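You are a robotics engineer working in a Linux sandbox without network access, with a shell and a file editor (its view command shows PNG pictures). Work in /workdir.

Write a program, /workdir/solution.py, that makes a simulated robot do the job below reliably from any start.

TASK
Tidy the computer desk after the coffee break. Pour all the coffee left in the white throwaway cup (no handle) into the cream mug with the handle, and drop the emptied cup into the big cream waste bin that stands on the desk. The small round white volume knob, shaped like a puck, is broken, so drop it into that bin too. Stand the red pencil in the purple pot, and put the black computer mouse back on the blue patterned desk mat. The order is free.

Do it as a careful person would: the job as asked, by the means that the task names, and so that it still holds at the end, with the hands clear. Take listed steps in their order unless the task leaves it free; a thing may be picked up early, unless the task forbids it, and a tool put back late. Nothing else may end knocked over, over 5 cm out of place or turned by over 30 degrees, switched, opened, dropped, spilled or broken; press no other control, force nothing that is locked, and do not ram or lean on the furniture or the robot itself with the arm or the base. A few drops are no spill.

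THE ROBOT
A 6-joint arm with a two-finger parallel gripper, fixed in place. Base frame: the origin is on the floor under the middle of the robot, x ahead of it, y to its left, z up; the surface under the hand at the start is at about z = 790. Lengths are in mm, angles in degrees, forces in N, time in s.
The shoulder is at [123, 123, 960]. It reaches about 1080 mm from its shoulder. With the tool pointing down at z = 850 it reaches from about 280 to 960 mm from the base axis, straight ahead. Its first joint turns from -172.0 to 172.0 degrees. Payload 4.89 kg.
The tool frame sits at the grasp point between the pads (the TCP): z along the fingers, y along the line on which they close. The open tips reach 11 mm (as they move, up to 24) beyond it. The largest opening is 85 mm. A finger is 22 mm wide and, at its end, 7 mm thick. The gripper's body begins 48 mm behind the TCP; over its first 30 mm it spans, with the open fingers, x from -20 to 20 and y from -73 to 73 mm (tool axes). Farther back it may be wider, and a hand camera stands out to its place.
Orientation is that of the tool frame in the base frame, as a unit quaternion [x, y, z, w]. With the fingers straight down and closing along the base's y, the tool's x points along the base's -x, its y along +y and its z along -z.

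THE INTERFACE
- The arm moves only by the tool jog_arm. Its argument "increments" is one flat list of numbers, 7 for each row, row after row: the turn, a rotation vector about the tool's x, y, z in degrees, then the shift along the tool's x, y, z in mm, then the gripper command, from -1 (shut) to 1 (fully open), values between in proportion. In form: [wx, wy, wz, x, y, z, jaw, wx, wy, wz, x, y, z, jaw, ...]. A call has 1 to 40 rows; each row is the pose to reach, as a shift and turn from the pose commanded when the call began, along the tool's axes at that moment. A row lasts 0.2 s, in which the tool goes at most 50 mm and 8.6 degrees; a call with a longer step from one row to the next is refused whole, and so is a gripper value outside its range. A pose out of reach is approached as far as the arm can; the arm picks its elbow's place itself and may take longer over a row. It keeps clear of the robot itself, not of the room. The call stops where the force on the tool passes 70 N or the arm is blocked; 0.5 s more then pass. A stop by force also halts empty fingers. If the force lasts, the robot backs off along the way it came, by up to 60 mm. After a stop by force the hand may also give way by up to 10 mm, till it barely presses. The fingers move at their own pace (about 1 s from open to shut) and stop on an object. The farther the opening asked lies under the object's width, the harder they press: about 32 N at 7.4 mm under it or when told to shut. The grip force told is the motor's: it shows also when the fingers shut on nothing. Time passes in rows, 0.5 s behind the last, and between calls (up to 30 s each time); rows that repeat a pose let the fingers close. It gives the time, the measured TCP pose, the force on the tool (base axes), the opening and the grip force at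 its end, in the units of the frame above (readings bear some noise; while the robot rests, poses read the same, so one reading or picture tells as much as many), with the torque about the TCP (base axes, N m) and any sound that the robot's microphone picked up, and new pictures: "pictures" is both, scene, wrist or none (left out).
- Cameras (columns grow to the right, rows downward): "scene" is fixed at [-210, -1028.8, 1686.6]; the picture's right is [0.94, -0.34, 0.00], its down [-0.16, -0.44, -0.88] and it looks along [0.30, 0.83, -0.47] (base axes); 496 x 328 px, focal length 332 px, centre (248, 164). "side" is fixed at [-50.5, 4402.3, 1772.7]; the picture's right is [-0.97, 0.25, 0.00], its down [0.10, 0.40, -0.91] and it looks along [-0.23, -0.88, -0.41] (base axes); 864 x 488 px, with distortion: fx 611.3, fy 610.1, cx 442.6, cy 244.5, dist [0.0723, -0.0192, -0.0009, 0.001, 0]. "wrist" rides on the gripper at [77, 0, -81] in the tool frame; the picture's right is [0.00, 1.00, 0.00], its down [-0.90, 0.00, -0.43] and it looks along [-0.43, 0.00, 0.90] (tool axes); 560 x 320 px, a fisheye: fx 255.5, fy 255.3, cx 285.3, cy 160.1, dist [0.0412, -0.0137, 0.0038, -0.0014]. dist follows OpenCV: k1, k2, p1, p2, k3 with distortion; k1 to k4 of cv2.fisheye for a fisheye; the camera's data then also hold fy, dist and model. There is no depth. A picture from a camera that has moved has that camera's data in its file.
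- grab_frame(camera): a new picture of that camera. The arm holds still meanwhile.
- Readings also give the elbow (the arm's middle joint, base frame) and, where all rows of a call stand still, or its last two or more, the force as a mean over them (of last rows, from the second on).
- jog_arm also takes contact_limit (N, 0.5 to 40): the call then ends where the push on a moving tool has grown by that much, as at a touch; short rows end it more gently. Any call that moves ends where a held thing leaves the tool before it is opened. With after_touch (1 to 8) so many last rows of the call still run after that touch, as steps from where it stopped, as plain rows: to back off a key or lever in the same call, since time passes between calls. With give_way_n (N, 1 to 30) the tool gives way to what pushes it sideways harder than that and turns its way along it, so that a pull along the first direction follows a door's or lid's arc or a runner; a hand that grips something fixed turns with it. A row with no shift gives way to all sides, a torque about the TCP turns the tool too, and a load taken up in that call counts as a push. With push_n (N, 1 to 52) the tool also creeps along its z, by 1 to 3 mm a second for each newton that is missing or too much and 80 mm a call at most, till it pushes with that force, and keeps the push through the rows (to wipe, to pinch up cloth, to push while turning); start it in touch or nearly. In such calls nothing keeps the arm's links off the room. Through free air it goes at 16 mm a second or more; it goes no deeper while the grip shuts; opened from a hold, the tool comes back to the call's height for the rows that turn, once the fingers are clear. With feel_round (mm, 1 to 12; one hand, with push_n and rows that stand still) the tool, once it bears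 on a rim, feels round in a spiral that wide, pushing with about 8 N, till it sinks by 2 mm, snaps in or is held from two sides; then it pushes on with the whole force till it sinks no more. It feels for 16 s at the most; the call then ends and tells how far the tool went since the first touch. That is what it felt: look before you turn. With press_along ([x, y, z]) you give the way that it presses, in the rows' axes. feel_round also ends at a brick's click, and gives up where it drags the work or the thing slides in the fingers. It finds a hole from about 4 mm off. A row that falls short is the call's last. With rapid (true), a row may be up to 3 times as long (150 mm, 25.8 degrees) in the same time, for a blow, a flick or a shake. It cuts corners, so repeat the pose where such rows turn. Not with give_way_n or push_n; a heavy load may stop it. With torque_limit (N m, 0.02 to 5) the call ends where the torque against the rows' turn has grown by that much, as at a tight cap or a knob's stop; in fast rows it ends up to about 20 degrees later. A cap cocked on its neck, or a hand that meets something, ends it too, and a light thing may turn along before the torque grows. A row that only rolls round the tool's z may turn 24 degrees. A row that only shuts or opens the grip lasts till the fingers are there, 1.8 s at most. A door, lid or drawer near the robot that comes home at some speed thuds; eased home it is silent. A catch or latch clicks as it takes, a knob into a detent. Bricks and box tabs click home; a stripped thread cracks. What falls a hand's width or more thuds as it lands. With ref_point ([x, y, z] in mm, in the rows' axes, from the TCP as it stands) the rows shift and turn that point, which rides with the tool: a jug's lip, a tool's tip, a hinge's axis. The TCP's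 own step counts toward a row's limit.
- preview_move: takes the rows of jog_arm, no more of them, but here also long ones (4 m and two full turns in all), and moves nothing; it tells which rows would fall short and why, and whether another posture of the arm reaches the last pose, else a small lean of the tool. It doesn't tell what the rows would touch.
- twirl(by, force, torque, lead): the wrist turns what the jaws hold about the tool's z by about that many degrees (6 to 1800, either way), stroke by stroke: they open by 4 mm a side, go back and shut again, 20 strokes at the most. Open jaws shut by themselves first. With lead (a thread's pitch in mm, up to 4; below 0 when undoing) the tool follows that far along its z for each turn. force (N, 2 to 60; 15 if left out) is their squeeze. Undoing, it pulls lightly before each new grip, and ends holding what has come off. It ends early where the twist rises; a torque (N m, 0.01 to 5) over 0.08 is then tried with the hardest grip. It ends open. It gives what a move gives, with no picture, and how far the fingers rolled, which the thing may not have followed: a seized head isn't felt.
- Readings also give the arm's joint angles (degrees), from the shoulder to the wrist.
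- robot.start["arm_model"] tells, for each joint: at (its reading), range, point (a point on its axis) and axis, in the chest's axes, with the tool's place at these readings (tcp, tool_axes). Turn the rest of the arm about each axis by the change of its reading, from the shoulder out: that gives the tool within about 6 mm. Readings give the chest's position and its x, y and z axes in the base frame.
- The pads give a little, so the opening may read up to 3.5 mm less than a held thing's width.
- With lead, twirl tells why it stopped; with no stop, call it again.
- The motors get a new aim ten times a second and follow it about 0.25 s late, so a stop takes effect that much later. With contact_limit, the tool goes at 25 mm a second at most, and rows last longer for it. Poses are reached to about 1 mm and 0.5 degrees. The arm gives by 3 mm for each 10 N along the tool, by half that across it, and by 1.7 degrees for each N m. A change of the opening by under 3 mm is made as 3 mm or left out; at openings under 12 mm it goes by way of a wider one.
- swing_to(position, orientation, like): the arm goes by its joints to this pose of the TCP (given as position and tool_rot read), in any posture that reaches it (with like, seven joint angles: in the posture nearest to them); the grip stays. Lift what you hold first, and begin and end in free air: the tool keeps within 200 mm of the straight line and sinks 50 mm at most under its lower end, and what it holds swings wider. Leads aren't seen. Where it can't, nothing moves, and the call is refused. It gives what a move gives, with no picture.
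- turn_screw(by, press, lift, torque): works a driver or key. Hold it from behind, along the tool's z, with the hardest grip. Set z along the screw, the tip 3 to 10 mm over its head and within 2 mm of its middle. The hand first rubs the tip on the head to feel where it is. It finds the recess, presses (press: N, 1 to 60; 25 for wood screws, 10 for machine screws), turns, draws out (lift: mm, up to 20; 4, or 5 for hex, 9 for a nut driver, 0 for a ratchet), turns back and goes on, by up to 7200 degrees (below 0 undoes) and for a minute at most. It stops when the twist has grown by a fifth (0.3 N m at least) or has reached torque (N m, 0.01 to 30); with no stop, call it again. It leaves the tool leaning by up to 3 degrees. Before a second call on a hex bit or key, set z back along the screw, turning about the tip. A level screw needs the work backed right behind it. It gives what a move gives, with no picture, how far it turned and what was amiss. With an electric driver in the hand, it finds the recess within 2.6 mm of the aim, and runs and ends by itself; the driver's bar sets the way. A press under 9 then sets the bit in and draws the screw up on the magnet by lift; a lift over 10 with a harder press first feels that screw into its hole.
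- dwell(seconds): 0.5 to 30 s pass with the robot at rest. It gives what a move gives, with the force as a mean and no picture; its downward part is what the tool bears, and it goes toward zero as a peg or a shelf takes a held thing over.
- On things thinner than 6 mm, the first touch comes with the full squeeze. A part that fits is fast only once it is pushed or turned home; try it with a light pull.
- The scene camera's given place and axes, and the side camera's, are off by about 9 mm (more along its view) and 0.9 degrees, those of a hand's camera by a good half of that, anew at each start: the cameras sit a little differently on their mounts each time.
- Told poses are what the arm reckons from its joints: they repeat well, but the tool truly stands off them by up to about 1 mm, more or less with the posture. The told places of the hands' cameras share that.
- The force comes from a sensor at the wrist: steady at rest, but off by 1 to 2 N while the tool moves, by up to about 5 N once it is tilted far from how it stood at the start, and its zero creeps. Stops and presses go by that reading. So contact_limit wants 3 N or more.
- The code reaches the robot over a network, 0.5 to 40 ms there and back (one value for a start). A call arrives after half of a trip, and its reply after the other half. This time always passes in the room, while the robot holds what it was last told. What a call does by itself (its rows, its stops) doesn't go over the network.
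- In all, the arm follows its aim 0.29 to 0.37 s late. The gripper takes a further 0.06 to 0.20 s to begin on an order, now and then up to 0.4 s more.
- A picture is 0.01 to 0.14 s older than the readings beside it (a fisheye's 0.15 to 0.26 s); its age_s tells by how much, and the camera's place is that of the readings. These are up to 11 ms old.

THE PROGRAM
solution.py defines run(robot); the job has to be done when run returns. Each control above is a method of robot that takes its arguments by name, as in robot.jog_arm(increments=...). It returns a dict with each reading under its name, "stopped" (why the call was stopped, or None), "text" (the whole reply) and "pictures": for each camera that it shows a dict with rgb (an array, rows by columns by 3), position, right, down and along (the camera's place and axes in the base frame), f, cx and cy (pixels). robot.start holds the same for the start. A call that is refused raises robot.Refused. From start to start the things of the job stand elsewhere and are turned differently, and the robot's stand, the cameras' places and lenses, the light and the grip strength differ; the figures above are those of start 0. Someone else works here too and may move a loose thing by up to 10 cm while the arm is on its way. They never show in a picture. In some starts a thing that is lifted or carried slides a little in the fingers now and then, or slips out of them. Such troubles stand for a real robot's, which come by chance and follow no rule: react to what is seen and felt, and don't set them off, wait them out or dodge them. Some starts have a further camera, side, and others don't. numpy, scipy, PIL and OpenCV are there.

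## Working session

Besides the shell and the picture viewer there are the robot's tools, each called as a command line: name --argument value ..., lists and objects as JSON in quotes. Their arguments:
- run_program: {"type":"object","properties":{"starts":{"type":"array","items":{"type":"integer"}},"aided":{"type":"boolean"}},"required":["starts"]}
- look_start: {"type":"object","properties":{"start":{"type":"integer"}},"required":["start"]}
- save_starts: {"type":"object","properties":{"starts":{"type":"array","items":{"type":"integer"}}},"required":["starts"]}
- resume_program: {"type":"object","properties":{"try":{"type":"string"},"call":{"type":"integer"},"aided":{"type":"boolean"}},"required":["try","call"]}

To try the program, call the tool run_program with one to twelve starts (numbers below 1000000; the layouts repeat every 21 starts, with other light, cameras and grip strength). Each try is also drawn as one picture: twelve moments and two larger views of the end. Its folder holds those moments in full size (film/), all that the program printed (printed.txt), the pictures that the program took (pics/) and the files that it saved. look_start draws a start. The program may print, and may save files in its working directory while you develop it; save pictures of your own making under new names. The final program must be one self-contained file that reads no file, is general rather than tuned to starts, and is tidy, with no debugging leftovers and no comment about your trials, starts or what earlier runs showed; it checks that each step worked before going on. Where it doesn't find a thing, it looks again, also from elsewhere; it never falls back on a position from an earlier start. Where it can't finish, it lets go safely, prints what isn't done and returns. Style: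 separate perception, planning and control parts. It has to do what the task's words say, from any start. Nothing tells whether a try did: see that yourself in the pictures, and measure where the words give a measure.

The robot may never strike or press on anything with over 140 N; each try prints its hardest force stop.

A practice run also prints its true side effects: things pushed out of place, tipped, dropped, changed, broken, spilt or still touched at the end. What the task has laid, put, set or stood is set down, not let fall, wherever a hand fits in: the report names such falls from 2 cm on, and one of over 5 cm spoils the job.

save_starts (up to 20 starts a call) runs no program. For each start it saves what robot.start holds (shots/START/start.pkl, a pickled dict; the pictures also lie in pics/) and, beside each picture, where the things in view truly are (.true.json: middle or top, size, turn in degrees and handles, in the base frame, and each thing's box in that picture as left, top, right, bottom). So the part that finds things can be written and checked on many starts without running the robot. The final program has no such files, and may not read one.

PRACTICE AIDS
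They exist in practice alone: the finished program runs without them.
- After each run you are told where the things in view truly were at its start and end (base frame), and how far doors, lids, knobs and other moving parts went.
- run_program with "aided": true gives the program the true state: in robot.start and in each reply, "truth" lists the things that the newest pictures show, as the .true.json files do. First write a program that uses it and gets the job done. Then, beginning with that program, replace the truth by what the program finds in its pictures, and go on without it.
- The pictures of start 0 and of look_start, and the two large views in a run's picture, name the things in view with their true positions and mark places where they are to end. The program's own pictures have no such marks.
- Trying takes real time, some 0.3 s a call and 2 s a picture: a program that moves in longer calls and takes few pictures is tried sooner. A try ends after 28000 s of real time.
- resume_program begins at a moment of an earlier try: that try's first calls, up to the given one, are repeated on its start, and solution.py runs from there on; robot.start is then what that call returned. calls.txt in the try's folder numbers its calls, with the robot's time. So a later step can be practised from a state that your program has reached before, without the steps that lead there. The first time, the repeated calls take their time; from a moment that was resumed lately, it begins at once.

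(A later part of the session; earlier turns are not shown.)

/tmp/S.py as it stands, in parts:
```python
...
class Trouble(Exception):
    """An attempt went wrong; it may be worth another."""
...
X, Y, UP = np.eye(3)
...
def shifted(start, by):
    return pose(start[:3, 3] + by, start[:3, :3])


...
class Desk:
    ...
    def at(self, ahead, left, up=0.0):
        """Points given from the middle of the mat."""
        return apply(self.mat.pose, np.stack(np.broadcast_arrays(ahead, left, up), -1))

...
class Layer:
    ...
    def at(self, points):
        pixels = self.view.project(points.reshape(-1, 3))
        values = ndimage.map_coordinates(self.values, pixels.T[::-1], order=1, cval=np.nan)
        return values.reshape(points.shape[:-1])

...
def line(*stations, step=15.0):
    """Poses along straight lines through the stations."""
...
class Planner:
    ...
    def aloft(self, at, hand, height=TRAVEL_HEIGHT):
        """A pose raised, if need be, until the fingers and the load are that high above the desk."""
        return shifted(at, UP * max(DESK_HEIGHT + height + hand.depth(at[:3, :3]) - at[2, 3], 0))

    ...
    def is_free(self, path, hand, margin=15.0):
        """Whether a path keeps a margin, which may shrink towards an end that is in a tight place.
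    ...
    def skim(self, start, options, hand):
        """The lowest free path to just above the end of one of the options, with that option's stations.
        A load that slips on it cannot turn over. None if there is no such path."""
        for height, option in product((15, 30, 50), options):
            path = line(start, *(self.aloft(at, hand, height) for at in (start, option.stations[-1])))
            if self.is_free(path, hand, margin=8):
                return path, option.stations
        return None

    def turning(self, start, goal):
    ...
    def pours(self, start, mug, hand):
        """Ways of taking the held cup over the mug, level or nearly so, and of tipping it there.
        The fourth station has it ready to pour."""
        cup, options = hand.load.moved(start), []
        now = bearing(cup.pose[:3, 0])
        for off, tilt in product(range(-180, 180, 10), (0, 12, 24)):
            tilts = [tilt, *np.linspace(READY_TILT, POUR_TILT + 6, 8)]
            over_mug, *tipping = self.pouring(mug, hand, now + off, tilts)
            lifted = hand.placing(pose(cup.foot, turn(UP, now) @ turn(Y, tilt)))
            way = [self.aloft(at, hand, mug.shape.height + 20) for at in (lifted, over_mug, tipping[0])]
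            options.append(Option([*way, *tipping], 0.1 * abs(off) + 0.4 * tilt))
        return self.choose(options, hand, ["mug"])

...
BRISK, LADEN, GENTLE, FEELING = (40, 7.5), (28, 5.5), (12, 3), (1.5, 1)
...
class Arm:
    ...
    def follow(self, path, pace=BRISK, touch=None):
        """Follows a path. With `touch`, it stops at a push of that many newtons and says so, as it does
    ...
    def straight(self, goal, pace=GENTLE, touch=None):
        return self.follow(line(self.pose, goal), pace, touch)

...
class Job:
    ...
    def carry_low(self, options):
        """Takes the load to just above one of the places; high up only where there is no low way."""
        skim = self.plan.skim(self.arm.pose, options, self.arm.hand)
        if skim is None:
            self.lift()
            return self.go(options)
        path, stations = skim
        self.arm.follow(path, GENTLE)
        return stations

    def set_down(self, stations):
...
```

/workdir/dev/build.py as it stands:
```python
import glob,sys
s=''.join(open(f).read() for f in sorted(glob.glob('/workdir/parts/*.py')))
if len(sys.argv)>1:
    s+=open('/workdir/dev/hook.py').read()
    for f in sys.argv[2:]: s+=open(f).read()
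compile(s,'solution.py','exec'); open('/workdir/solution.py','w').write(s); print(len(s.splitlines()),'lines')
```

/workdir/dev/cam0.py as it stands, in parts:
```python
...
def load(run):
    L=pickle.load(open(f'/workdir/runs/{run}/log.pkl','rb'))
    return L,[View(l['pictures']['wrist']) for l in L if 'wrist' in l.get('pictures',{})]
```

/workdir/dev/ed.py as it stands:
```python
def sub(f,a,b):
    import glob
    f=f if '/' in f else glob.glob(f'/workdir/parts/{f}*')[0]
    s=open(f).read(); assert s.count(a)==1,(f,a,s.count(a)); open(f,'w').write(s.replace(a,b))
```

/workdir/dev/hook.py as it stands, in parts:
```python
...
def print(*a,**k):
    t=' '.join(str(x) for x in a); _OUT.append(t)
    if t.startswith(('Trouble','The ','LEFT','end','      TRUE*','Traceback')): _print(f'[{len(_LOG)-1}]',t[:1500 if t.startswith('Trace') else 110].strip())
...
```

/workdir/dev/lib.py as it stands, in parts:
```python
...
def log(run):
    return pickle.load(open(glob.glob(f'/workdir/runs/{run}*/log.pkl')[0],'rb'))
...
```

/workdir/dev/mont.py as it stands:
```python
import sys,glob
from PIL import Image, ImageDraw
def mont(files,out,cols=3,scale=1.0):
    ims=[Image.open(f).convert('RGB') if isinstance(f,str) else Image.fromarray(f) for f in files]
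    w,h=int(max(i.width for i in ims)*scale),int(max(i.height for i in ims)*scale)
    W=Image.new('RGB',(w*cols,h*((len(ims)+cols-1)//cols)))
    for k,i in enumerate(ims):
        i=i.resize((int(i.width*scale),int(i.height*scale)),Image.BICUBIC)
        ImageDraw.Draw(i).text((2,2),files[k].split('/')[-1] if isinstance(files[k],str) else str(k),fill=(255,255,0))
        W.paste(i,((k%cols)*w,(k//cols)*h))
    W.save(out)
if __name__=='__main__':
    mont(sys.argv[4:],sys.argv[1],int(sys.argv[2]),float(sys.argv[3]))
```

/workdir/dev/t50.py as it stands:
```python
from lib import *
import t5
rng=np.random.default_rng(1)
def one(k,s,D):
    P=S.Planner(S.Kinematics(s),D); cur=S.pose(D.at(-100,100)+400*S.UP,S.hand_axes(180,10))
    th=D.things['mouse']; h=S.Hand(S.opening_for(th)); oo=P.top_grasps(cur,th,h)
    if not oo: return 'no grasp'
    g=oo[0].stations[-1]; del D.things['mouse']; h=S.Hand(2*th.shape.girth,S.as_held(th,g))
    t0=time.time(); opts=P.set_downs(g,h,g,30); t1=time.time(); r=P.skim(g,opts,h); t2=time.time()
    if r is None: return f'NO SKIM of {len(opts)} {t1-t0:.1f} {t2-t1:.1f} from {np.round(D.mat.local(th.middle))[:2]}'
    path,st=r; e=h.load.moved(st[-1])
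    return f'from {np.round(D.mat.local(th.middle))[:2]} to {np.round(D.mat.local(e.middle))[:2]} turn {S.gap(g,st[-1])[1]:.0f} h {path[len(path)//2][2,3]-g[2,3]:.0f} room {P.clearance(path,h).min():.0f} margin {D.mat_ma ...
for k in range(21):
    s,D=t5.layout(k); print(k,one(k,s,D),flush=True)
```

run_program --starts '[53,46,48,2,25,54,55,56]' --aided true

```text
start 53: the program ran to its end; ended at 282 s after 124 calls; force stops 0; side effects: desk mat was pushed out of place; picture: runs/024_start53/film.png
truly, at the start (base frame, mm): mixing cup middle [530.0, 160.0, 833.0], turned -180.0 degrees; mug middle [590.0, -18.0, 840.0], turned -90.0 degrees; cream waste bin top [590.0, -587.0, 793.0], turned -78.0 degrees; volume knob middle [610.0, 480.0, 807.0], turned -180.0 degrees; pencil middle [500.0, 380.0, 797.0], turned -90.0 degrees; printed pot top [620.0, 300.0, 797.0], turned -180.0 degrees; fan test stand middle [-910.0, 3444.0, 893.0], turned 0.0 degrees; computer mouse middle [700.0, -360.0, 808.0], turned -100.0 degrees; desk mat middle [595.0, 130.0, 791.0], turned -180.0 degrees
truly, at the end (base frame, mm): mixing cup middle [609.0, -607.0, 825.0], turned 55.0 degrees; mug middle [544.0, 71.0, 840.0], turned -95.0 degrees; volume knob middle [546.0, -570.0, 815.0], turned -160.0 degrees; pencil middle [597.0, 365.0, 882.0], turned 90.0 degrees; printed pot top [600.0, 386.0, 797.0], turned 175.0 degrees; fan test stand middle [-910.0, 3444.0, 893.0], turned 0.0 degrees; computer mouse middle [602.0, -235.0, 808.0], turned -93.0 degrees; desk mat middle [561.0, 218.0, 791.0], turned 175.0 degrees; desk speaker middle [880.0, -230.0, 850.0], turned -90.0 degrees; desk speaker middle [790.0, -470.0, 850.0], turned -90.0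 degrees; wrist rest middle [447.0, 47.0, 799.0], turned 175.0 degrees; cream waste bin middle [591.0, -589.0, 908.0], turned -78.0 degrees; standing desk top top [600.0, -50.0, 790.0], turned -90.0 degrees; monitor middle [924.0, -20.0, 1062.0], turned -90.0 degrees; keyboard middle [682.0, 108.0, 808.0], turned -95.0 degrees
truly, parts that move: drive dock copy button slides from 0 (shut) to 4 (open) mm: -0 at the start, -0 to -0 on the way, -0 at the end; computer power switch turns from 0 (shut) to 44 (open) degrees: -0 at the start, -0 to -0 on the way, -0 at the end; middle computer fan turns from 0 (shut) to 360 (open) degrees: 0 at the start, 0 to 0 on the way, 0 at the end; top computer fan turns from 0 (shut) to 360 (open) degrees: 0 at the start, 0 to 0 on the way, 0 at the end
[17] TRUE* knob moved by [-70.  11.   0.] tilt 0
[108] Trouble: the arm stopped short (at a limit of its own).
[110] Trouble: the arm stopped short (at a limit of its own).
[112] Trouble: the arm stopped short (at a limit of its own).
[114] Trouble: the arm stopped short (at a limit of its own).
[116] Trouble: the arm stopped short (at a limit of its own).
[118] TRUE* mug moved by [-44.  89.   0.] tilt 0
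[118] TRUE* pencil moved by [-21.  67.  -1.] tilt 96
[118] TRUE* pot moved by [-20.  85.   0.] tilt 0
[124] LEFT []
[124] end t 282.0 calls 125 real 527

start 46: the program ran to its end; ended at 288 s after 124 calls; force stops 0; side effects: none; picture: runs/024_start46/film.png
truly, at the start (base frame, mm): mixing cup middle [530.0, 210.0, 833.0], turned 180.0 degrees; mug middle [590.0, 32.0, 840.0], turned -90.0 degrees; volume knob middle [610.0, 530.0, 807.0], turned 180.0 degrees; pencil middle [500.0, 430.0, 797.0], turned -90.0 degrees; printed pot top [620.0, 350.0, 797.0], turned 180.0 degrees; fan test stand middle [-909.0, 3494.0, 893.0], turned 0.0 degrees; computer mouse middle [686.0, -309.0, 808.0], turned 85.0 degrees; desk mat middle [595.0, 180.0, 791.0], turned 180.0 degrees
truly, at the end (base frame, mm): mixing cup middle [509.0, -530.0, 825.0], turned 15.0 degrees; mug middle [590.0, 32.0, 840.0], turned -90.0 degrees; volume knob middle [560.0, -525.0, 808.0], turned -78.0 degrees; printed pot top [620.0, 350.0, 797.0], turned 180.0 degrees; fan test stand middle [-909.0, 3494.0, 893.0], turned 0.0 degrees; computer mouse middle [584.0, -181.0, 811.0], turned 92.0 degrees; desk mat middle [595.0, 180.0, 791.0], turned 180.0 degrees; wrist rest middle [495.0, 0.0, 799.0], turned 180.0 degrees; desk speaker middle [880.0, -180.0, 850.0], turned -90.0 degrees; desk speaker middle [790.0, -420.0, 850.0], turned -90.0 degrees; keyboard middle [725.0, 80.0, 808.0], turned -90.0 degrees; cream waste bin middle [524.0, -535.0, 908.0], turned 99.0 degrees; standing desk top top [600.0, 0.0, 790.0], turned -90.0 degrees; monitor middle [924.0, 30.0, 1062.0], turned -90.0 degrees
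truly, parts that move: drive dock copy button slides from 0 (shut) to 4 (open) mm: -0 at the start, -0 to -0 on the way, -0 at the end; middle computer fan turns from 0 (shut) to 360 (open) degrees: 0 at the start, 0 to 0 on the way, 0 at the end; top computer fan turns from 0 (shut) to 360 (open) degrees: 0 at the start, 0 to 0 on the way, 0 at the end; bottom computer fan turns from 0 (shut) to 360 (open) degrees: 0 at the start, 0 to 0 on the way, 0 at the end; small printer door turns from 0 (shut) to 110 (open) degrees: 0 at the start, 0 to 0 on the way, 0 at the end; computer power switch turns from 0 (shut) to 44 (open) degrees: -0 at the start, -0 to -0 on the way, -0 at the end
[26] Trouble: the knob slipped out of the fingers.
[124] LEFT []
[124] end t 288.3 calls 125 real 524

start 48: the program ran to its end; ended at 325 s after 155 calls; force stops 0; side effects: none; picture: runs/024_start48/film.png
truly, at the start (base frame, mm): mixing cup middle [530.0, 160.0, 833.0], turned 180.0 degrees; mug middle [590.0, -18.0, 840.0], turned -90.0 degrees; cream waste bin top [526.0, -545.0, 793.0], turned 72.0 degrees; volume knob middle [610.0, 480.0, 807.0], turned 180.0 degrees; pencil middle [500.0, 380.0, 797.0], turned -90.0 degrees; printed pot top [620.0, 300.0, 797.0], turned 180.0 degrees; fan test stand middle [-909.0, 3444.0, 893.0], turned 0.0 degrees; computer mouse middle [690.0, -344.0, 808.0], turned 80.0 degrees; desk mat middle [595.0, 130.0, 791.0], turned 180.0 degrees
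truly, at the end (base frame, mm): mixing cup middle [492.0, -559.0, 834.0], turned 69.0 degrees; mug middle [590.0, -18.0, 840.0], turned -90.0 degrees; cream waste bin top [525.0, -547.0, 793.0], turned 72.0 degrees; volume knob middle [564.0, -517.0, 808.0], turned -68.0 degrees; pencil middle [635.0, 289.0, 881.0], turned 154.0 degrees; printed pot top [620.0, 300.0, 797.0], turned -180.0 degrees; fan test stand middle [-909.0, 3444.0, 893.0], turned 0.0 degrees; computer mouse middle [595.0, -231.0, 811.0], turned 91.0 degrees; desk mat middle [595.0, 130.0, 791.0], turned 180.0 degrees; wrist rest middle [495.0, -50.0, 799.0], turned 180.0 degrees; desk speaker middle [880.0, -230.0, 850.0], turned -90.0 degrees; cream waste bin middle [525.0, -547.0, 908.0], turned 72.0 degrees; desk speaker middle [790.0, -470.0, 850.0], turned -90.0 degrees; keyboard middle [725.0, 30.0, 808.0], turned -90.0 degrees; standing desk top top [600.0, -50.0, 790.0], turned -90.0 degrees; monitor middle [924.0, -20.0, 1062.0], turned -90.0 degrees
truly, parts that move: drive dock copy button slides from 0 (shut) to 4 (open) mm: -0 at the start, -0 to -0 on the way, -0 at the end; computer power switch turns from 0 (shut) to 44 (open) degrees: -0 at the start, -0 to -0 on the way, -0 at the end; top computer fan turns from 0 (shut) to 360 (open) degrees: 0 at the start, 0 to 0 on the way, 0 at the end; middle computer fan turns from 0 (shut) to 360 (open) degrees: 0 at the start, 0 to 0 on the way, 0 at the end
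[26] Trouble: the knob slipped out of the fingers.
[94] Trouble: the pencil slipped out of the fingers.
[109] Trouble: the pencil slipped out of the fingers.
[155] LEFT []
[155] end t 325.1 calls 156 real 590

start 2: the program ran to its end; ended at 250 s after 107 calls; force stops 0; side effects: none; picture: runs/024_start2/film.png
truly, at the start (base frame, mm): mixing cup middle [480.0, 210.0, 833.0], turned -180.0 degrees; mug middle [540.0, 32.0, 840.0], turned -90.0 degrees; volume knob middle [560.0, 530.0, 807.0], turned -180.0 degrees; pencil middle [450.0, 430.0, 797.0], turned -90.0 degrees; printed pot top [570.0, 350.0, 797.0], turned -180.0 degrees; fan test stand middle [-960.0, 3494.0, 893.0], turned 0.0 degrees; computer mouse middle [650.0, -310.0, 808.0], turned -100.0 degrees; desk mat middle [545.0, 180.0, 791.0], turned -180.0 degrees
truly, at the end (base frame, mm): mixing cup middle [475.0, -406.0, 825.0], turned -57.0 degrees; mug middle [540.0, 32.0, 840.0], turned -90.0 degrees; volume knob middle [450.0, -330.0, 808.0], turned -173.0 degrees; pencil middle [559.0, 335.0, 881.0], turned 56.0 degrees; printed pot top [570.0, 350.0, 797.0], turned 180.0 degrees; fan test stand middle [-960.0, 3494.0, 893.0], turned 0.0 degrees; computer mouse middle [544.0, -158.0, 811.0], turned -33.0 degrees; desk mat middle [545.0, 180.0, 791.0], turned -180.0 degrees; cream waste bin middle [451.0, -382.0, 908.0], turned 89.0 degrees; wrist rest middle [445.0, 0.0, 799.0], turned -180.0 degrees; desk speaker middle [830.0, -180.0, 850.0], turned -90.0 degrees; keyboard middle [675.0, 80.0, 808.0], turned -90.0 degrees; desk speaker middle [740.0, -420.0, 850.0], turned -90.0 degrees; standing desk top top [550.0, 0.0, 790.0], turned -90.0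 degrees; monitor middle [874.0, 30.0, 1062.0], turned -90.0 degrees
truly, parts that move: drive dock copy button slides from 0 (shut) to 4 (open) mm: -0 at the start, -0 to -0 on the way, -0 at the end; computer power switch turns from 0 (shut) to 44 (open) degrees: -0 at the start, -0 to -0 on the way, -0 at the end
[107] LEFT []
[107] end t 250.1 calls 108 real 468

start 25: the program ran to its end; ended at 325 s after 150 calls; force stops 0; side effects: none; picture: runs/024_start25/film.png
truly, at the start (base frame, mm): mixing cup middle [530.0, 210.0, 833.0], turned -180.0 degrees; mug middle [590.0, 32.0, 840.0], turned -90.0 degrees; volume knob middle [610.0, 530.0, 807.0], turned -180.0 degrees; pencil middle [500.0, 430.0, 797.0], turned -90.0 degrees; printed pot top [620.0, 350.0, 797.0], turned -180.0 degrees; fan test stand middle [-910.0, 3494.0, 893.0], turned 0.0 degrees; computer mouse middle [686.0, -309.0, 808.0], turned 85.0 degrees; desk mat middle [595.0, 180.0, 791.0], turned -180.0 degrees
truly, at the end (base frame, mm): mixing cup middle [517.0, -528.0, 834.0], turned 112.0 degrees; mug middle [590.0, 32.0, 840.0], turned -90.0 degrees; cream waste bin top [525.0, -533.0, 793.0], turned 99.0 degrees; volume knob middle [536.0, -582.0, 815.0], turned 82.0 degrees; printed pot top [620.0, 350.0, 797.0], turned -180.0 degrees; fan test stand middle [-910.0, 3494.0, 893.0], turned 0.0 degrees; computer mouse middle [592.0, -178.0, 811.0], turned 106.0 degrees; desk mat middle [595.0, 180.0, 791.0], turned -180.0 degrees; wrist rest middle [495.0, 0.0, 799.0], turned -180.0 degrees; desk speaker middle [880.0, -180.0, 850.0], turned -90.0 degrees; keyboard middle [725.0, 80.0, 808.0], turned -90.0 degrees; desk speaker middle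 [790.0, -420.0, 850.0], turned -90.0 degrees; cream waste bin middle [525.0, -533.0, 908.0], turned 99.0 degrees; standing desk top top [600.0, 0.0, 790.0], turned -90.0 degrees; monitor middle [924.0, 30.0, 1062.0], turned -90.0 degrees
truly, parts that move: drive dock copy button slides from 0 (shut) to 4 (open) mm: -0 at the start, -0 to -0 on the way, -0 at the end; middle computer fan turns from 0 (shut) to 360 (open) degrees: 0 at the start, 0 to 0 on the way, 0 at the end; top computer fan turns from 0 (shut) to 360 (open) degrees: 0 at the start, 0 to 0 on the way, 0 at the end; bottom computer fan turns from 0 (shut) to 360 (open) degrees: 0 at the start, 0 to 0 on the way, 0 at the end; computer power switch turns from 0 (shut) to 44 (open) degrees: -0 at the start, -0 to -0 on the way, -0 at the end; small printer door turns from 0 (shut) to 110 (open) degrees: 0 at the start, 0 to 0 on the way, 0 at the end
[77] Trouble: the pencil slipped out of the fingers.
[95] Trouble: the pencil slipped out of the fingers.
[128] TRUE* mouse moved by [ 86. -21.   0.] tilt 0
[150] LEFT []
[150] end t 324.5 calls 151 real 598

start 54: the program ran to its end; ended at 277 s after 116 calls; force stops 0; side effects: none; picture: runs/024_start54/film.png
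truly, at the start (base frame, mm): mixing cup middle [530.0, 210.0, 833.0], turned -180.0 degrees; mug middle [590.0, 32.0, 840.0], turned -90.0 degrees; cream waste bin top [520.0, -537.0, 793.0], turned -91.0 degrees; volume knob middle [610.0, 530.0, 807.0], turned -180.0 degrees; pencil middle [500.0, 430.0, 797.0], turned -90.0 degrees; printed pot top [620.0, 350.0, 797.0], turned -180.0 degrees; fan test stand middle [-910.0, 3494.0, 893.0], turned 0.0 degrees; computer mouse middle [711.0, -287.0, 808.0], turned -99.0 degrees; desk mat middle [595.0, 180.0, 791.0], turned -180.0 degrees
truly, at the end (base frame, mm): mixing cup middle [527.0, -558.0, 825.0], turned 149.0 degrees; mug middle [590.0, 32.0, 840.0], turned -90.0 degrees; volume knob middle [483.0, -505.0, 815.0], turned -141.0 degrees; pencil middle [614.0, 333.0, 881.0], turned 70.0 degrees; printed pot top [620.0, 350.0, 797.0], turned 180.0 degrees; fan test stand middle [-910.0, 3494.0, 893.0], turned 0.0 degrees; computer mouse middle [595.0, -181.0, 811.0], turned -90.0 degrees; desk mat middle [595.0, 180.0, 791.0], turned 180.0 degrees; wrist rest middle [495.0, 0.0, 799.0], turned 180.0 degrees; desk speaker middle [880.0, -180.0, 850.0], turned -90.0 degrees; desk speaker middle [790.0, -422.0, 850.0], turned -89.0 degrees; keyboard middle [725.0, 80.0, 808.0], turned -90.0 degrees; monitor middle [924.0, 30.0, 1062.0], turned -90.0 degrees; cream waste bin middle [519.0, -537.0, 908.0], turned -91.0 degrees; standing desk top top [600.0, 0.0, 790.0], turned -90.0 degrees
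truly, parts that move: drive dock copy button slides from 0 (shut) to 4 (open) mm: -0 at the start, -0 to -0 on the way, -0 at the end; computer power switch turns from 0 (shut) to 44 (open) degrees: -0 at the start, -0 to -0 on the way, -0 at the end; top computer fan turns from 0 (shut) to 360 (open) degrees: 0 at the start, 0 to 0 on the way, 0 at the end; middle computer fan turns from 0 (shut) to 360 (open) degrees: 0 at the start, 0 to 0 on the way, 0 at the end; small printer file dial turns from 0 (shut) to 120 (open) degrees: 0 at the start, 0 to 0 on the way, 0 at the end
[94] TRUE* mouse moved by [ 71. -30.   0.] tilt 0
[116] LEFT []
[116] end t 277.5 calls 117 real 497

start 55: the program ran to its end; ended at 254 s after 108 calls; force stops 0; side effects: none; picture: runs/024_start55/film.png
truly, at the start (base frame, mm): mixing cup middle [580.0, 260.0, 833.0], turned 180.0 degrees; mug middle [640.0, 82.0, 840.0], turned -90.0 degrees; cream waste bin top [640.0, -477.0, 793.0], turned -167.0 degrees; volume knob middle [660.0, 580.0, 807.0], turned 180.0 degrees; pencil middle [550.0, 480.0, 797.0], turned -90.0 degrees; printed pot top [670.0, 400.0, 797.0], turned 180.0 degrees; fan test stand middle [-859.0, 3544.0, 893.0], turned 0.0 degrees; computer mouse middle [623.0, -234.0, 808.0], turned -88.0 degrees; desk mat middle [645.0, 230.0, 791.0], turned 180.0 degrees
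truly, at the end (base frame, mm): mixing cup middle [622.0, -493.0, 825.0], turned -161.0 degrees; mug middle [640.0, 82.0, 840.0], turned -90.0 degrees; cream waste bin top [639.0, -479.0, 793.0], turned -167.0 degrees; volume knob middle [677.0, -451.0, 815.0], turned -100.0 degrees; pencil middle [678.0, 383.0, 881.0], turned 115.0 degrees; printed pot top [670.0, 400.0, 797.0], turned 180.0 degrees; fan test stand middle [-859.0, 3544.0, 893.0], turned 0.0 degrees; computer mouse middle [635.0, -131.0, 811.0], turned -90.0 degrees; desk mat middle [645.0, 230.0, 791.0], turned 180.0 degrees; wrist rest middle [545.0, 50.0, 799.0], turned 180.0 degrees; desk speaker middle [930.0, -130.0, 850.0], turned -90.0 degrees; desk speaker middle [840.0, -370.0, 850.0], turned -90.0 degrees; keyboard middle [775.0, 130.0, 808.0], turned -90.0 degrees; cream waste bin middle [639.0, -479.0, 908.0], turned -167.0 degrees; standing desk top top [650.0, 50.0, 790.0], turned -90.0 degrees; monitor middle [974.0, 80.0, 1062.0], turned -90.0 degrees
truly, parts that move: drive dock copy button slides from 0 (shut) to 4 (open) mm: -0 at the start, -0 to -0 on the way, -0 at the end; computer power switch turns from 0 (shut) to 44 (open) degrees: -0 at the start, -0 to -0 on the way, -0 at the end; middle computer fan turns from 0 (shut) to 360 (open) degrees: 0 at the start, 0 to 0 on the way, 0 at the end; top computer fan turns from 0 (shut) to 360 (open) degrees: 0 at the start, 0 to 0 on the way, 0 at the end
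[108] LEFT []
[108] end t 254.3 calls 109 real 463

start 56: the program ran to its end; ended at 350 s after 172 calls; force stops 0; side effects: none; picture: runs/024_start56/film.png
truly, at the start (base frame, mm): mixing cup middle [530.0, 210.0, 833.0], turned 180.0 degrees; mug middle [590.0, 32.0, 840.0], turned -90.0 degrees; cream waste bin top [510.0, -459.0, 793.0], turned -179.0 degrees; volume knob middle [610.0, 530.0, 807.0], turned 180.0 degrees; pencil middle [500.0, 430.0, 797.0], turned -90.0 degrees; printed pot top [620.0, 350.0, 797.0], turned 180.0 degrees; fan test stand middle [-909.0, 3494.0, 893.0], turned 0.0 degrees; computer mouse middle [732.0, -298.0, 808.0], turned -83.0 degrees; desk mat middle [595.0, 180.0, 791.0], turned 180.0 degrees
truly, at the end (base frame, mm): mixing cup middle [549.0, -441.0, 834.0], turned 52.0 degrees; mug middle [590.0, 32.0, 840.0], turned -90.0 degrees; cream waste bin top [510.0, -459.0, 793.0], turned -179.0 degrees; volume knob middle [456.0, -449.0, 815.0], turned 72.0 degrees; pencil middle [633.0, 363.0, 881.0], turned -134.0 degrees; printed pot top [620.0, 350.0, 797.0], turned 180.0 degrees; fan test stand middle [-909.0, 3494.0, 893.0], turned 0.0 degrees; computer mouse middle [595.0, -191.0, 811.0], turned -89.0 degrees; desk mat middle [595.0, 180.0, 791.0], turned 180.0 degrees; wrist rest middle [495.0, 0.0, 799.0], turned 180.0 degrees; cream waste bin middle [510.0, -459.0, 908.0], turned -179.0 degrees; desk speaker middle [880.0, -180.0, 850.0], turned -90.0 degrees; desk speaker middle [790.0, -420.0, 850.0], turned -90.0 degrees; keyboard middle [725.0, 80.0, 808.0], turned -90.0 degrees; standing desk top top [600.0, 0.0, 790.0], turned -90.0 degrees; monitor middle [924.0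, 30.0, 1062.0], turned -90.0 degrees
truly, parts that move: drive dock copy button slides from 0 (shut) to 4 (open) mm: -0 at the start, -0 to -0 on the way, -0 at the end; computer power switch turns from 0 (shut) to 44 (open) degrees: -0 at the start, -0 to -0 on the way, -0 at the end; small printer file dial turns from 0 (shut) to 120 (open) degrees: 0 at the start, 0 to 0 on the way, 0 at the end; middle computer fan turns from 0 (shut) to 360 (open) degrees: 0 at the start, 0 to 0 on the way, 0 at the end; top computer fan turns from 0 (shut) to 360 (open) degrees: 0 at the start, 0 to 0 on the way, 0 at the end
[25] Trouble: the knob slipped out of the fingers.
[93] Trouble: the pencil slipped out of the fingers.
[111] Trouble: the pencil slipped out of the fingers.
[126] Trouble: the pencil slipped out of the fingers.
[172] LEFT []
[172] end t 350.4 calls 173 real 620
```

```bash
cd /workdir && tail -42 runs/024_start53/dev.txt | cut -c1-200; cd dev; python3 - <<'E'
from lib import *
L=log('024_start53')
for i in range(100,125):
    r=L[i]
    if 'position' in r: print(i,r['time_s'],np.round(r['position'],1),r['wrist_force'],r['torque'],r['width'],r['grip_force'],r.get('stopped'), 'dev' in r)
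print(L[107]['text'])
E
```

```text
      TRUE* knob moved by [-70.  11.   0.] tilt 0
search('bin',) #30 t73.4 real 136
   #36 t93.8 [ 589. -583. 1016.] w85.1 g0.1 F[0.8, 0.1, 0.6] STOP  thud
search('bin',) #37 t95.9 real 173
      TRUE knob moved by [  -7. -273. -294.] tilt 90
   litter_area #41 -> 1332.0
take('cup',) #41 t101.9 real 181
   floor_shade #55 -> 0.12295828014612198
   floor_shade #61 -> 0.7299687266349792
take('cup',) #61 t148.9 real 271
search('bin',) #61 t148.9 real 271
   #66 t164.4 [ 591. -587. 1020.] w85.1 g0.1 F[1.0, 0.6, 0.4] STOP  thud
search('bin',) #67 t166.8 real 308
      TRUE cup moved by [  19. -314. -278.] tilt 87
      TRUE knob moved by [-34.  -5.   0.] tilt 90
   litter_area #71 -> 6318.0
take('pencil',) #71 t173.1 real 318
   #79 t189.7 [499. 444. 816.] w31.2 g0.1 F[1.2, -0.7, 2.3] STOP stopped in row 8: the force on the tool changed by as much a 
   #92 t219.8 [609. 280. 948.] w6.4 g24.2 F[-0.8, 0.2, -0.3] STOP stopped in row 23: the force on the tool changed by as much  
      TRUE pencil moved by [   1.    1. -153.] tilt 90
   pencil_in_pot #96 -> [-0.04  0.29  0.96]
take('mouse',) #96 t228.5 real 423
Trouble: the arm stopped short (at a limit of its own).
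take('mouse',) #108 t255.6 real 468
Trouble: the arm stopped short (at a limit of its own).
take('mouse',) #110 t259.5 real 476
Trouble: the arm stopped short (at a limit of its own).
take('mouse',) #112 t263.3 real 485
Trouble: the arm stopped short (at a limit of its own).
take('mouse',) #114 t267.0 real 494
Trouble: the arm stopped short (at a limit of its own).
take('mouse',) #116 t270.8 real 503
      TRUE* mug moved by [-44.  89.   0.] tilt 0
      TRUE* pencil moved by [-21.  67.  -1.] tilt 96
      TRUE* pot moved by [-20.  85.   0.] tilt 0
      held mouse: true-believed in tool [-6.4  1.  11.2] tilt 15 believed 1
      TRUE mat moved by [-34.  88.   0.] tilt 0
set_down #118 t273.1 real 510
   #120 t276.2 [ 592. -231.  826.] w60.7 g25.2 F[-0.5, -0.4, 1.4] STOP stopped in row 4: the force on the tool changed by as much a 
      TRUE mouse moved by [-2. -3. -7.] tilt 0
LEFT []
end t 282.0 calls 125 real 527
100 240.1 [ 688.7 -357.9  869.7] [0.2, 0.6, 0.2] [-0.1, 0.03, -0.03] 85.1 0.1 None False
102 243.6 [ 698.5 -360.   814.6] [0.5, 0.9, 0.3] [-0.13, 0.07, -0.04] 85.1 0.1 None False
104 245.7 [ 698.4 -360.1  810.9] [0.8, 0.6, 0.1] [-0.09, 0.1, -0.01] 85.1 0.1 None False
105 247.6 [ 698.4 -360.2  811.2] [-0.2, 1.1, 2.9] [-0.2, -0.06, -0.02] 65.6 24.9 None False
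106 248.6 [ 698.4 -360.1  811.1] [1.0, 1.3, 3.5] [-0.18, 0.31, -0.06] 65.6 23.9 None False
107 254.1 [ 596.9 -235.2  833.5] [4.1, -10.4, 12.4] [-0.2, -0.14, -0.52] 60.1 24.9 None False
108 255.6 [ 619.6 -259.4  831.7] [-5.7, 8.0, 31.1] [0.99, 0.4, 0.13] 60.1 24.8 None False
109 258.1 [ 598.4 -236.   830.7] [5.9, -6.4, 38.8] [0.66, 0.16, -0.24] 62.0 25.1 None False
110 259.5 [ 612.7 -251.3  827.5] [-8.0, 8.1, 34.8] [1.14, 0.37, 0.12] 62.5 24.9 None False
111 261.8 [ 598.4 -236.3  828.7] [6.1, -6.5, 37.8] [0.61, 0.08, -0.11] 63.1 24.8 None False
112 263.3 [ 605.1 -243.7  825.1] [-8.3, 8.5, 38.2] [1.26, 0.53, 0.11] 63.6 24.7 None False
113 265.6 [ 599.5 -236.4  827.7] [7.9, -5.1, 37.3] [0.53, 0.13, -0.1] 63.6 25.0 None False
114 267.0 [ 600.6 -239.9  823.9] [-4.2, 3.5, 32.5] [0.84, 0.29, -0.17] 63.6 24.7 None False
115 269.4 [ 597.7 -234.5  827.1] [6.4, -6.6, 31.3] [0.43, 0.16, -0.1] 63.6 24.8 None False
116 270.8 [ 598.6 -238.1  823.6] [1.7, -2.9, 24.4] [0.46, 0.11, -0.52] 63.6 24.9 None False
117 273.1 [ 595.3 -232.9  827. ] [6.4, -8.2, 25.2] [0.2, -0.04, -0.38] 62.5 24.8 None False
119 274.8 [ 593.  -230.5  826.2] [8.0, -7.8, 23.7] [0.11, -0.12, -0.39] 60.7 24.8 None False
120 276.2 [ 592.5 -230.6  826.5] [-0.5, -0.4, 1.4] [-0.07, 0.05, -0.06] 60.7 25.2 stopped in row 4: the force on the tool changed by as much as was asked; the commanded pose now lies on the row's line, as far along as the tool got False
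121 277.4 [ 593.5 -230.3  825.3] [0.5, 0.3, -0.4] [-0.05, 0.04, -0.03] 85.1 0.1 None False
122 280.3 [ 593.2 -230.9 1001.5] [0.2, 0.6, -0.4] [-0.11, 0.02, -0.03] 85.1 0.0 None False
124 282.0 [ 593.2 -230.9 1001.4] [0.2, 0.4, -0.4] [-0.08, 0.01, -0.02] 85.1 0.1 None False
time_s: 254.1
position: [596.9, -235.2, 833.5]
tool_rot: [0.013, 0.996, -0.006, 0.092]
wrist_force: [4.1, -10.4, 12.4]
mean force: [4.52, -10.23, 12.42]
torque: [-0.2, -0.14, -0.52]
width: 60.1
grip_force: 24.9
joint angles: [-39.4, 23.4, 0.0, 115.1, 147.3, 84.0, -37.5]
elbow: [195.2, -101.9, 1350.0]
joints allow a turn about the tool's z of: [210.0, -130.0]
chest position: [-0.1, -0.1, 960.0]
chest axes: [[1.0, 0.0, 0.0002], [0.0, 1.0, 0.0002], [-0.0002, -0.0002, 1.0]]
```

View /workdir/runs/024_start53/film.png

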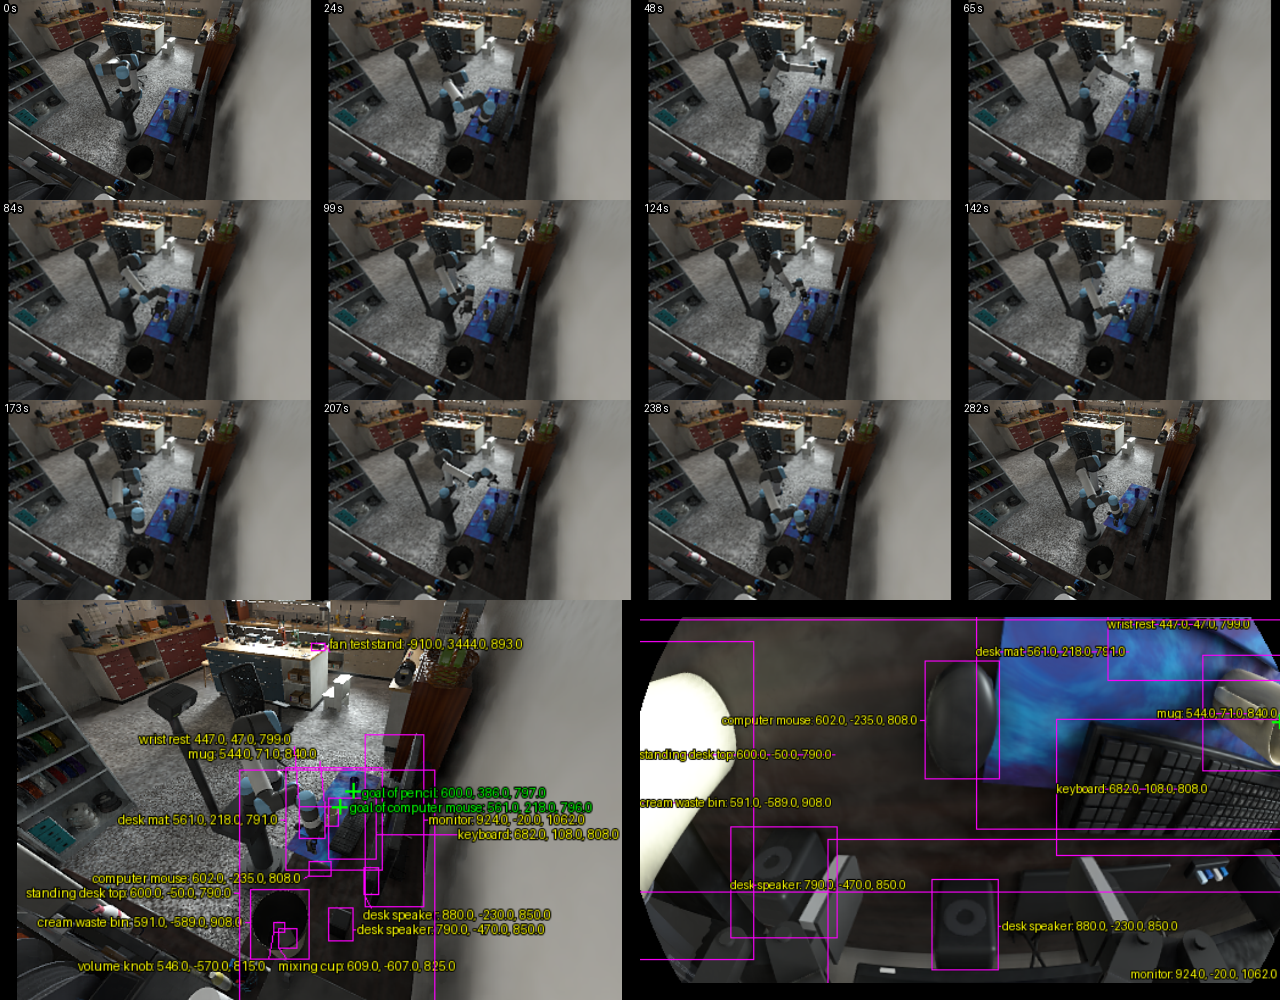

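```bash
cd /workdir/dev && cat ed.py && cat > e50.py <<'E'
from ed import sub
sub('30','''        """The lowest free path to just above the end of one of the options, with that option's stations.
        A load that slips on it cannot turn over. None if there is no such path."""
        for height, option in product((15, 30, 50), options):
            path = line(start, *(self.aloft(at, hand, height) for at in (start, option.stations[-1])))
            if self.is_free(path, hand, margin=8):
                return path, option.stations
        return None
''','''        """The two ends of a free, level way to above one of the options, and that option's stations; or None.
        It leaves room for the load to slide down in the fingers, but not to turn over if it slips out."""
        for height, option in product((40, 60), options):
            raised, (_, before, at) = self.aloft(start, hand, height), option.stations
            over = shifted(at, (raised[2, 3] - at[2, 3]) * UP)
            if self.is_free(line(start, raised, over, before), hand, margin=8):
                return raised, over, option.stations
        return None
''')
sub('50','''        path, stations = skim
        self.arm.follow(path, GENTLE)
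        return stations
''','''        raised, over, stations = skim
        self.arm.straight(raised)
        if self.arm.straight(over, touch=5):
            self.arm.straight(shifted(self.arm.pose, 25 * UP))
            raise Trouble(f"the {self.arm.load.name} brushed against something")
        return stations
''')
sub('30','mug.shape.height + 20) for at in','mug.shape.height + 28) for at in')
E
python3 e50.py && cd .. && python3 dev/build.py && cd dev && sed -i 's/path,st=r; /a,b,st=r; path=S.line(g,a,b); /' t50.py && python3 t50.py | cut -c1-100; grep -n "S *=\|import" lib.py | head
```

```text
def sub(f,a,b):
    import glob
    f=f if '/' in f else glob.glob(f'/workdir/parts/{f}*')[0]
    s=open(f).read(); assert s.count(a)==1,(f,a,s.count(a)); open(f,'w').write(s.replace(a,b))
1710 lines
0 from [  -2. -547.] to [ -10. -360.] turn 23 h 40 room 26 margin 27 opt 0/6 0.3s 0.0s
1 from [ 105. -490.] to [ -10. -360.] turn 10 h 40 room 19 margin 27 opt 0/6 0.3s 0.0s
2 from [ 105. -490.] to [ -10. -350.] turn 67 h 40 room 3 margin 22 opt 2/17 0.4s 0.0s
3 from [ 125. -507.] to [ -10. -360.] turn 13 h 40 room 14 margin 27 opt 0/6 0.3s 0.0s
4 from [  91. -489.] to [ -10. -360.] turn 5 h 40 room 23 margin 27 opt 0/6 0.3s 0.0s
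5 from [  26. -505.] to [ -10. -360.] turn 20 h 40 room 38 margin 27 opt 0/6 0.3s 0.0s
6 from [  95. -474.] to [ -10. -360.] turn 10 h 40 room 22 margin 27 opt 0/6 0.3s 0.0s
7 from [ -14. -491.] to [ -10. -360.] turn 72 h 40 room 37 margin 27 opt 0/6 0.3s 0.0s
8 from [  75. -478.] to [ -10. -360.] turn 0 h 40 room 27 margin 27 opt 0/6 0.3s 0.0s
9 from [ -69. -538.] to [ -20. -360.] turn 73 h 40 room 39 margin 27 opt 0/6 0.3s 0.0s
10 from [ -17. -485.] to [ -20. -360.] turn 2 h 40 room 21 margin 27 opt 0/6 0.3s 0.0s
   no bin
11 from [ 105. -490.] to [ -10. -360.] turn 10 h 40 room 19 margin 27 opt 0/6 0.3s 0.0s
12 from [ 116. -467.] to [ -10. -360.] turn 9 h 40 room 17 margin 27 opt 0/6 0.3s 0.0s
13 from [ -22. -464.] to [ -20. -360.] turn 2 h 40 room 45 margin 27 opt 0/6 0.3s 0.0s
14 from [ 137. -478.] to [ -10. -360.] turn 7 h 40 room 10 margin 27 opt 0/6 0.3s 0.0s
15 from [ 118. -494.] to [ -10. -360.] turn 1 h 40 room 16 margin 27 opt 0/6 0.3s 0.0s
16 from [ 105. -490.] to [ -10. -360.] turn 10 h 40 room 19 margin 27 opt 0/6 0.3s 0.0s
17 from [ 105. -490.] to [ -10. -360.] turn 10 h 40 room 19 margin 27 opt 0/6 0.3s 0.0s
18 from [ -27. -525.] to [ -20. -360.] turn 75 h 40 room 45 margin 27 opt 0/6 0.3s 0.0s
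19 from [ -77. -489.] to [ -20. -360.] turn 6 h 40 room 45 margin 27 opt 0/6 0.3s 0.0s
20 from [-103. -476.] to [ -20. -360.] turn 27 h 40 room 39 margin 27 opt 0/6 0.3s 0.0s
1:import glob,pickle,sys,time,json
2:import numpy as np, cv2
4:from mont import mont
7:import types
8:S=types.ModuleType('S'); sys.modules['S']=S
```

```bash
cd /workdir/dev && (python3 t5.py 0 1 2 3 4 5 6 7 8 9 10 > /tmp/a.txt & python3 t5.py 11 12 13 14 15 16 17 18 19 20 > /tmp/b.txt; wait); cat /tmp/a.txt /tmp/b.txt | grep -o "^[0-9]* \|FAIL[^|]*\|cup[^|]*| pour [0-9]*" | tr '\n' ' '; cd .. && python3 dev/build.py dev
```

```text
0  cup f295 l62 b0 c33 | pour 275 1  cup f285 l62 b0 c25 | pour 265 2  cup f290 l62 b0 c31 | pour 270 3  cup f285 l62 b0 c25 | pour 275 4  cup f285 l62 b0 c25 | pour 265 5  cup f285 l62 b0 c25 | pour 265 6  cup f315 l52 b0 c55 | pour 265 7  cup f290 l62 b0 c31 | pour 270 8  cup f290 l62 b0 c31 | pour 270 9  cup f285 l62 b0 c25 | pour 265 10  cup f290 l62 b0 c31 | pour 270   11  cup f315 l52 b0 c55 | pour 265 12  cup f285 l62 b0 c25 | pour 265 13  cup f290 l62 b0 c31 | pour 270 14  cup f285 l62 b0 c25 | pour 265 15  cup f285 l62 b0 c25 | pour 265 16  cup f290 l62 b0 c31 | pour 270 17  cup f285 l62 b0 c25 | pour 265 18  cup f290 l62 b0 c31 | pour 270 19  cup f290 l62 b0 c31 | pour 270 20  cup f290 l62 b0 c31 | pour 270 1787 lines
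```

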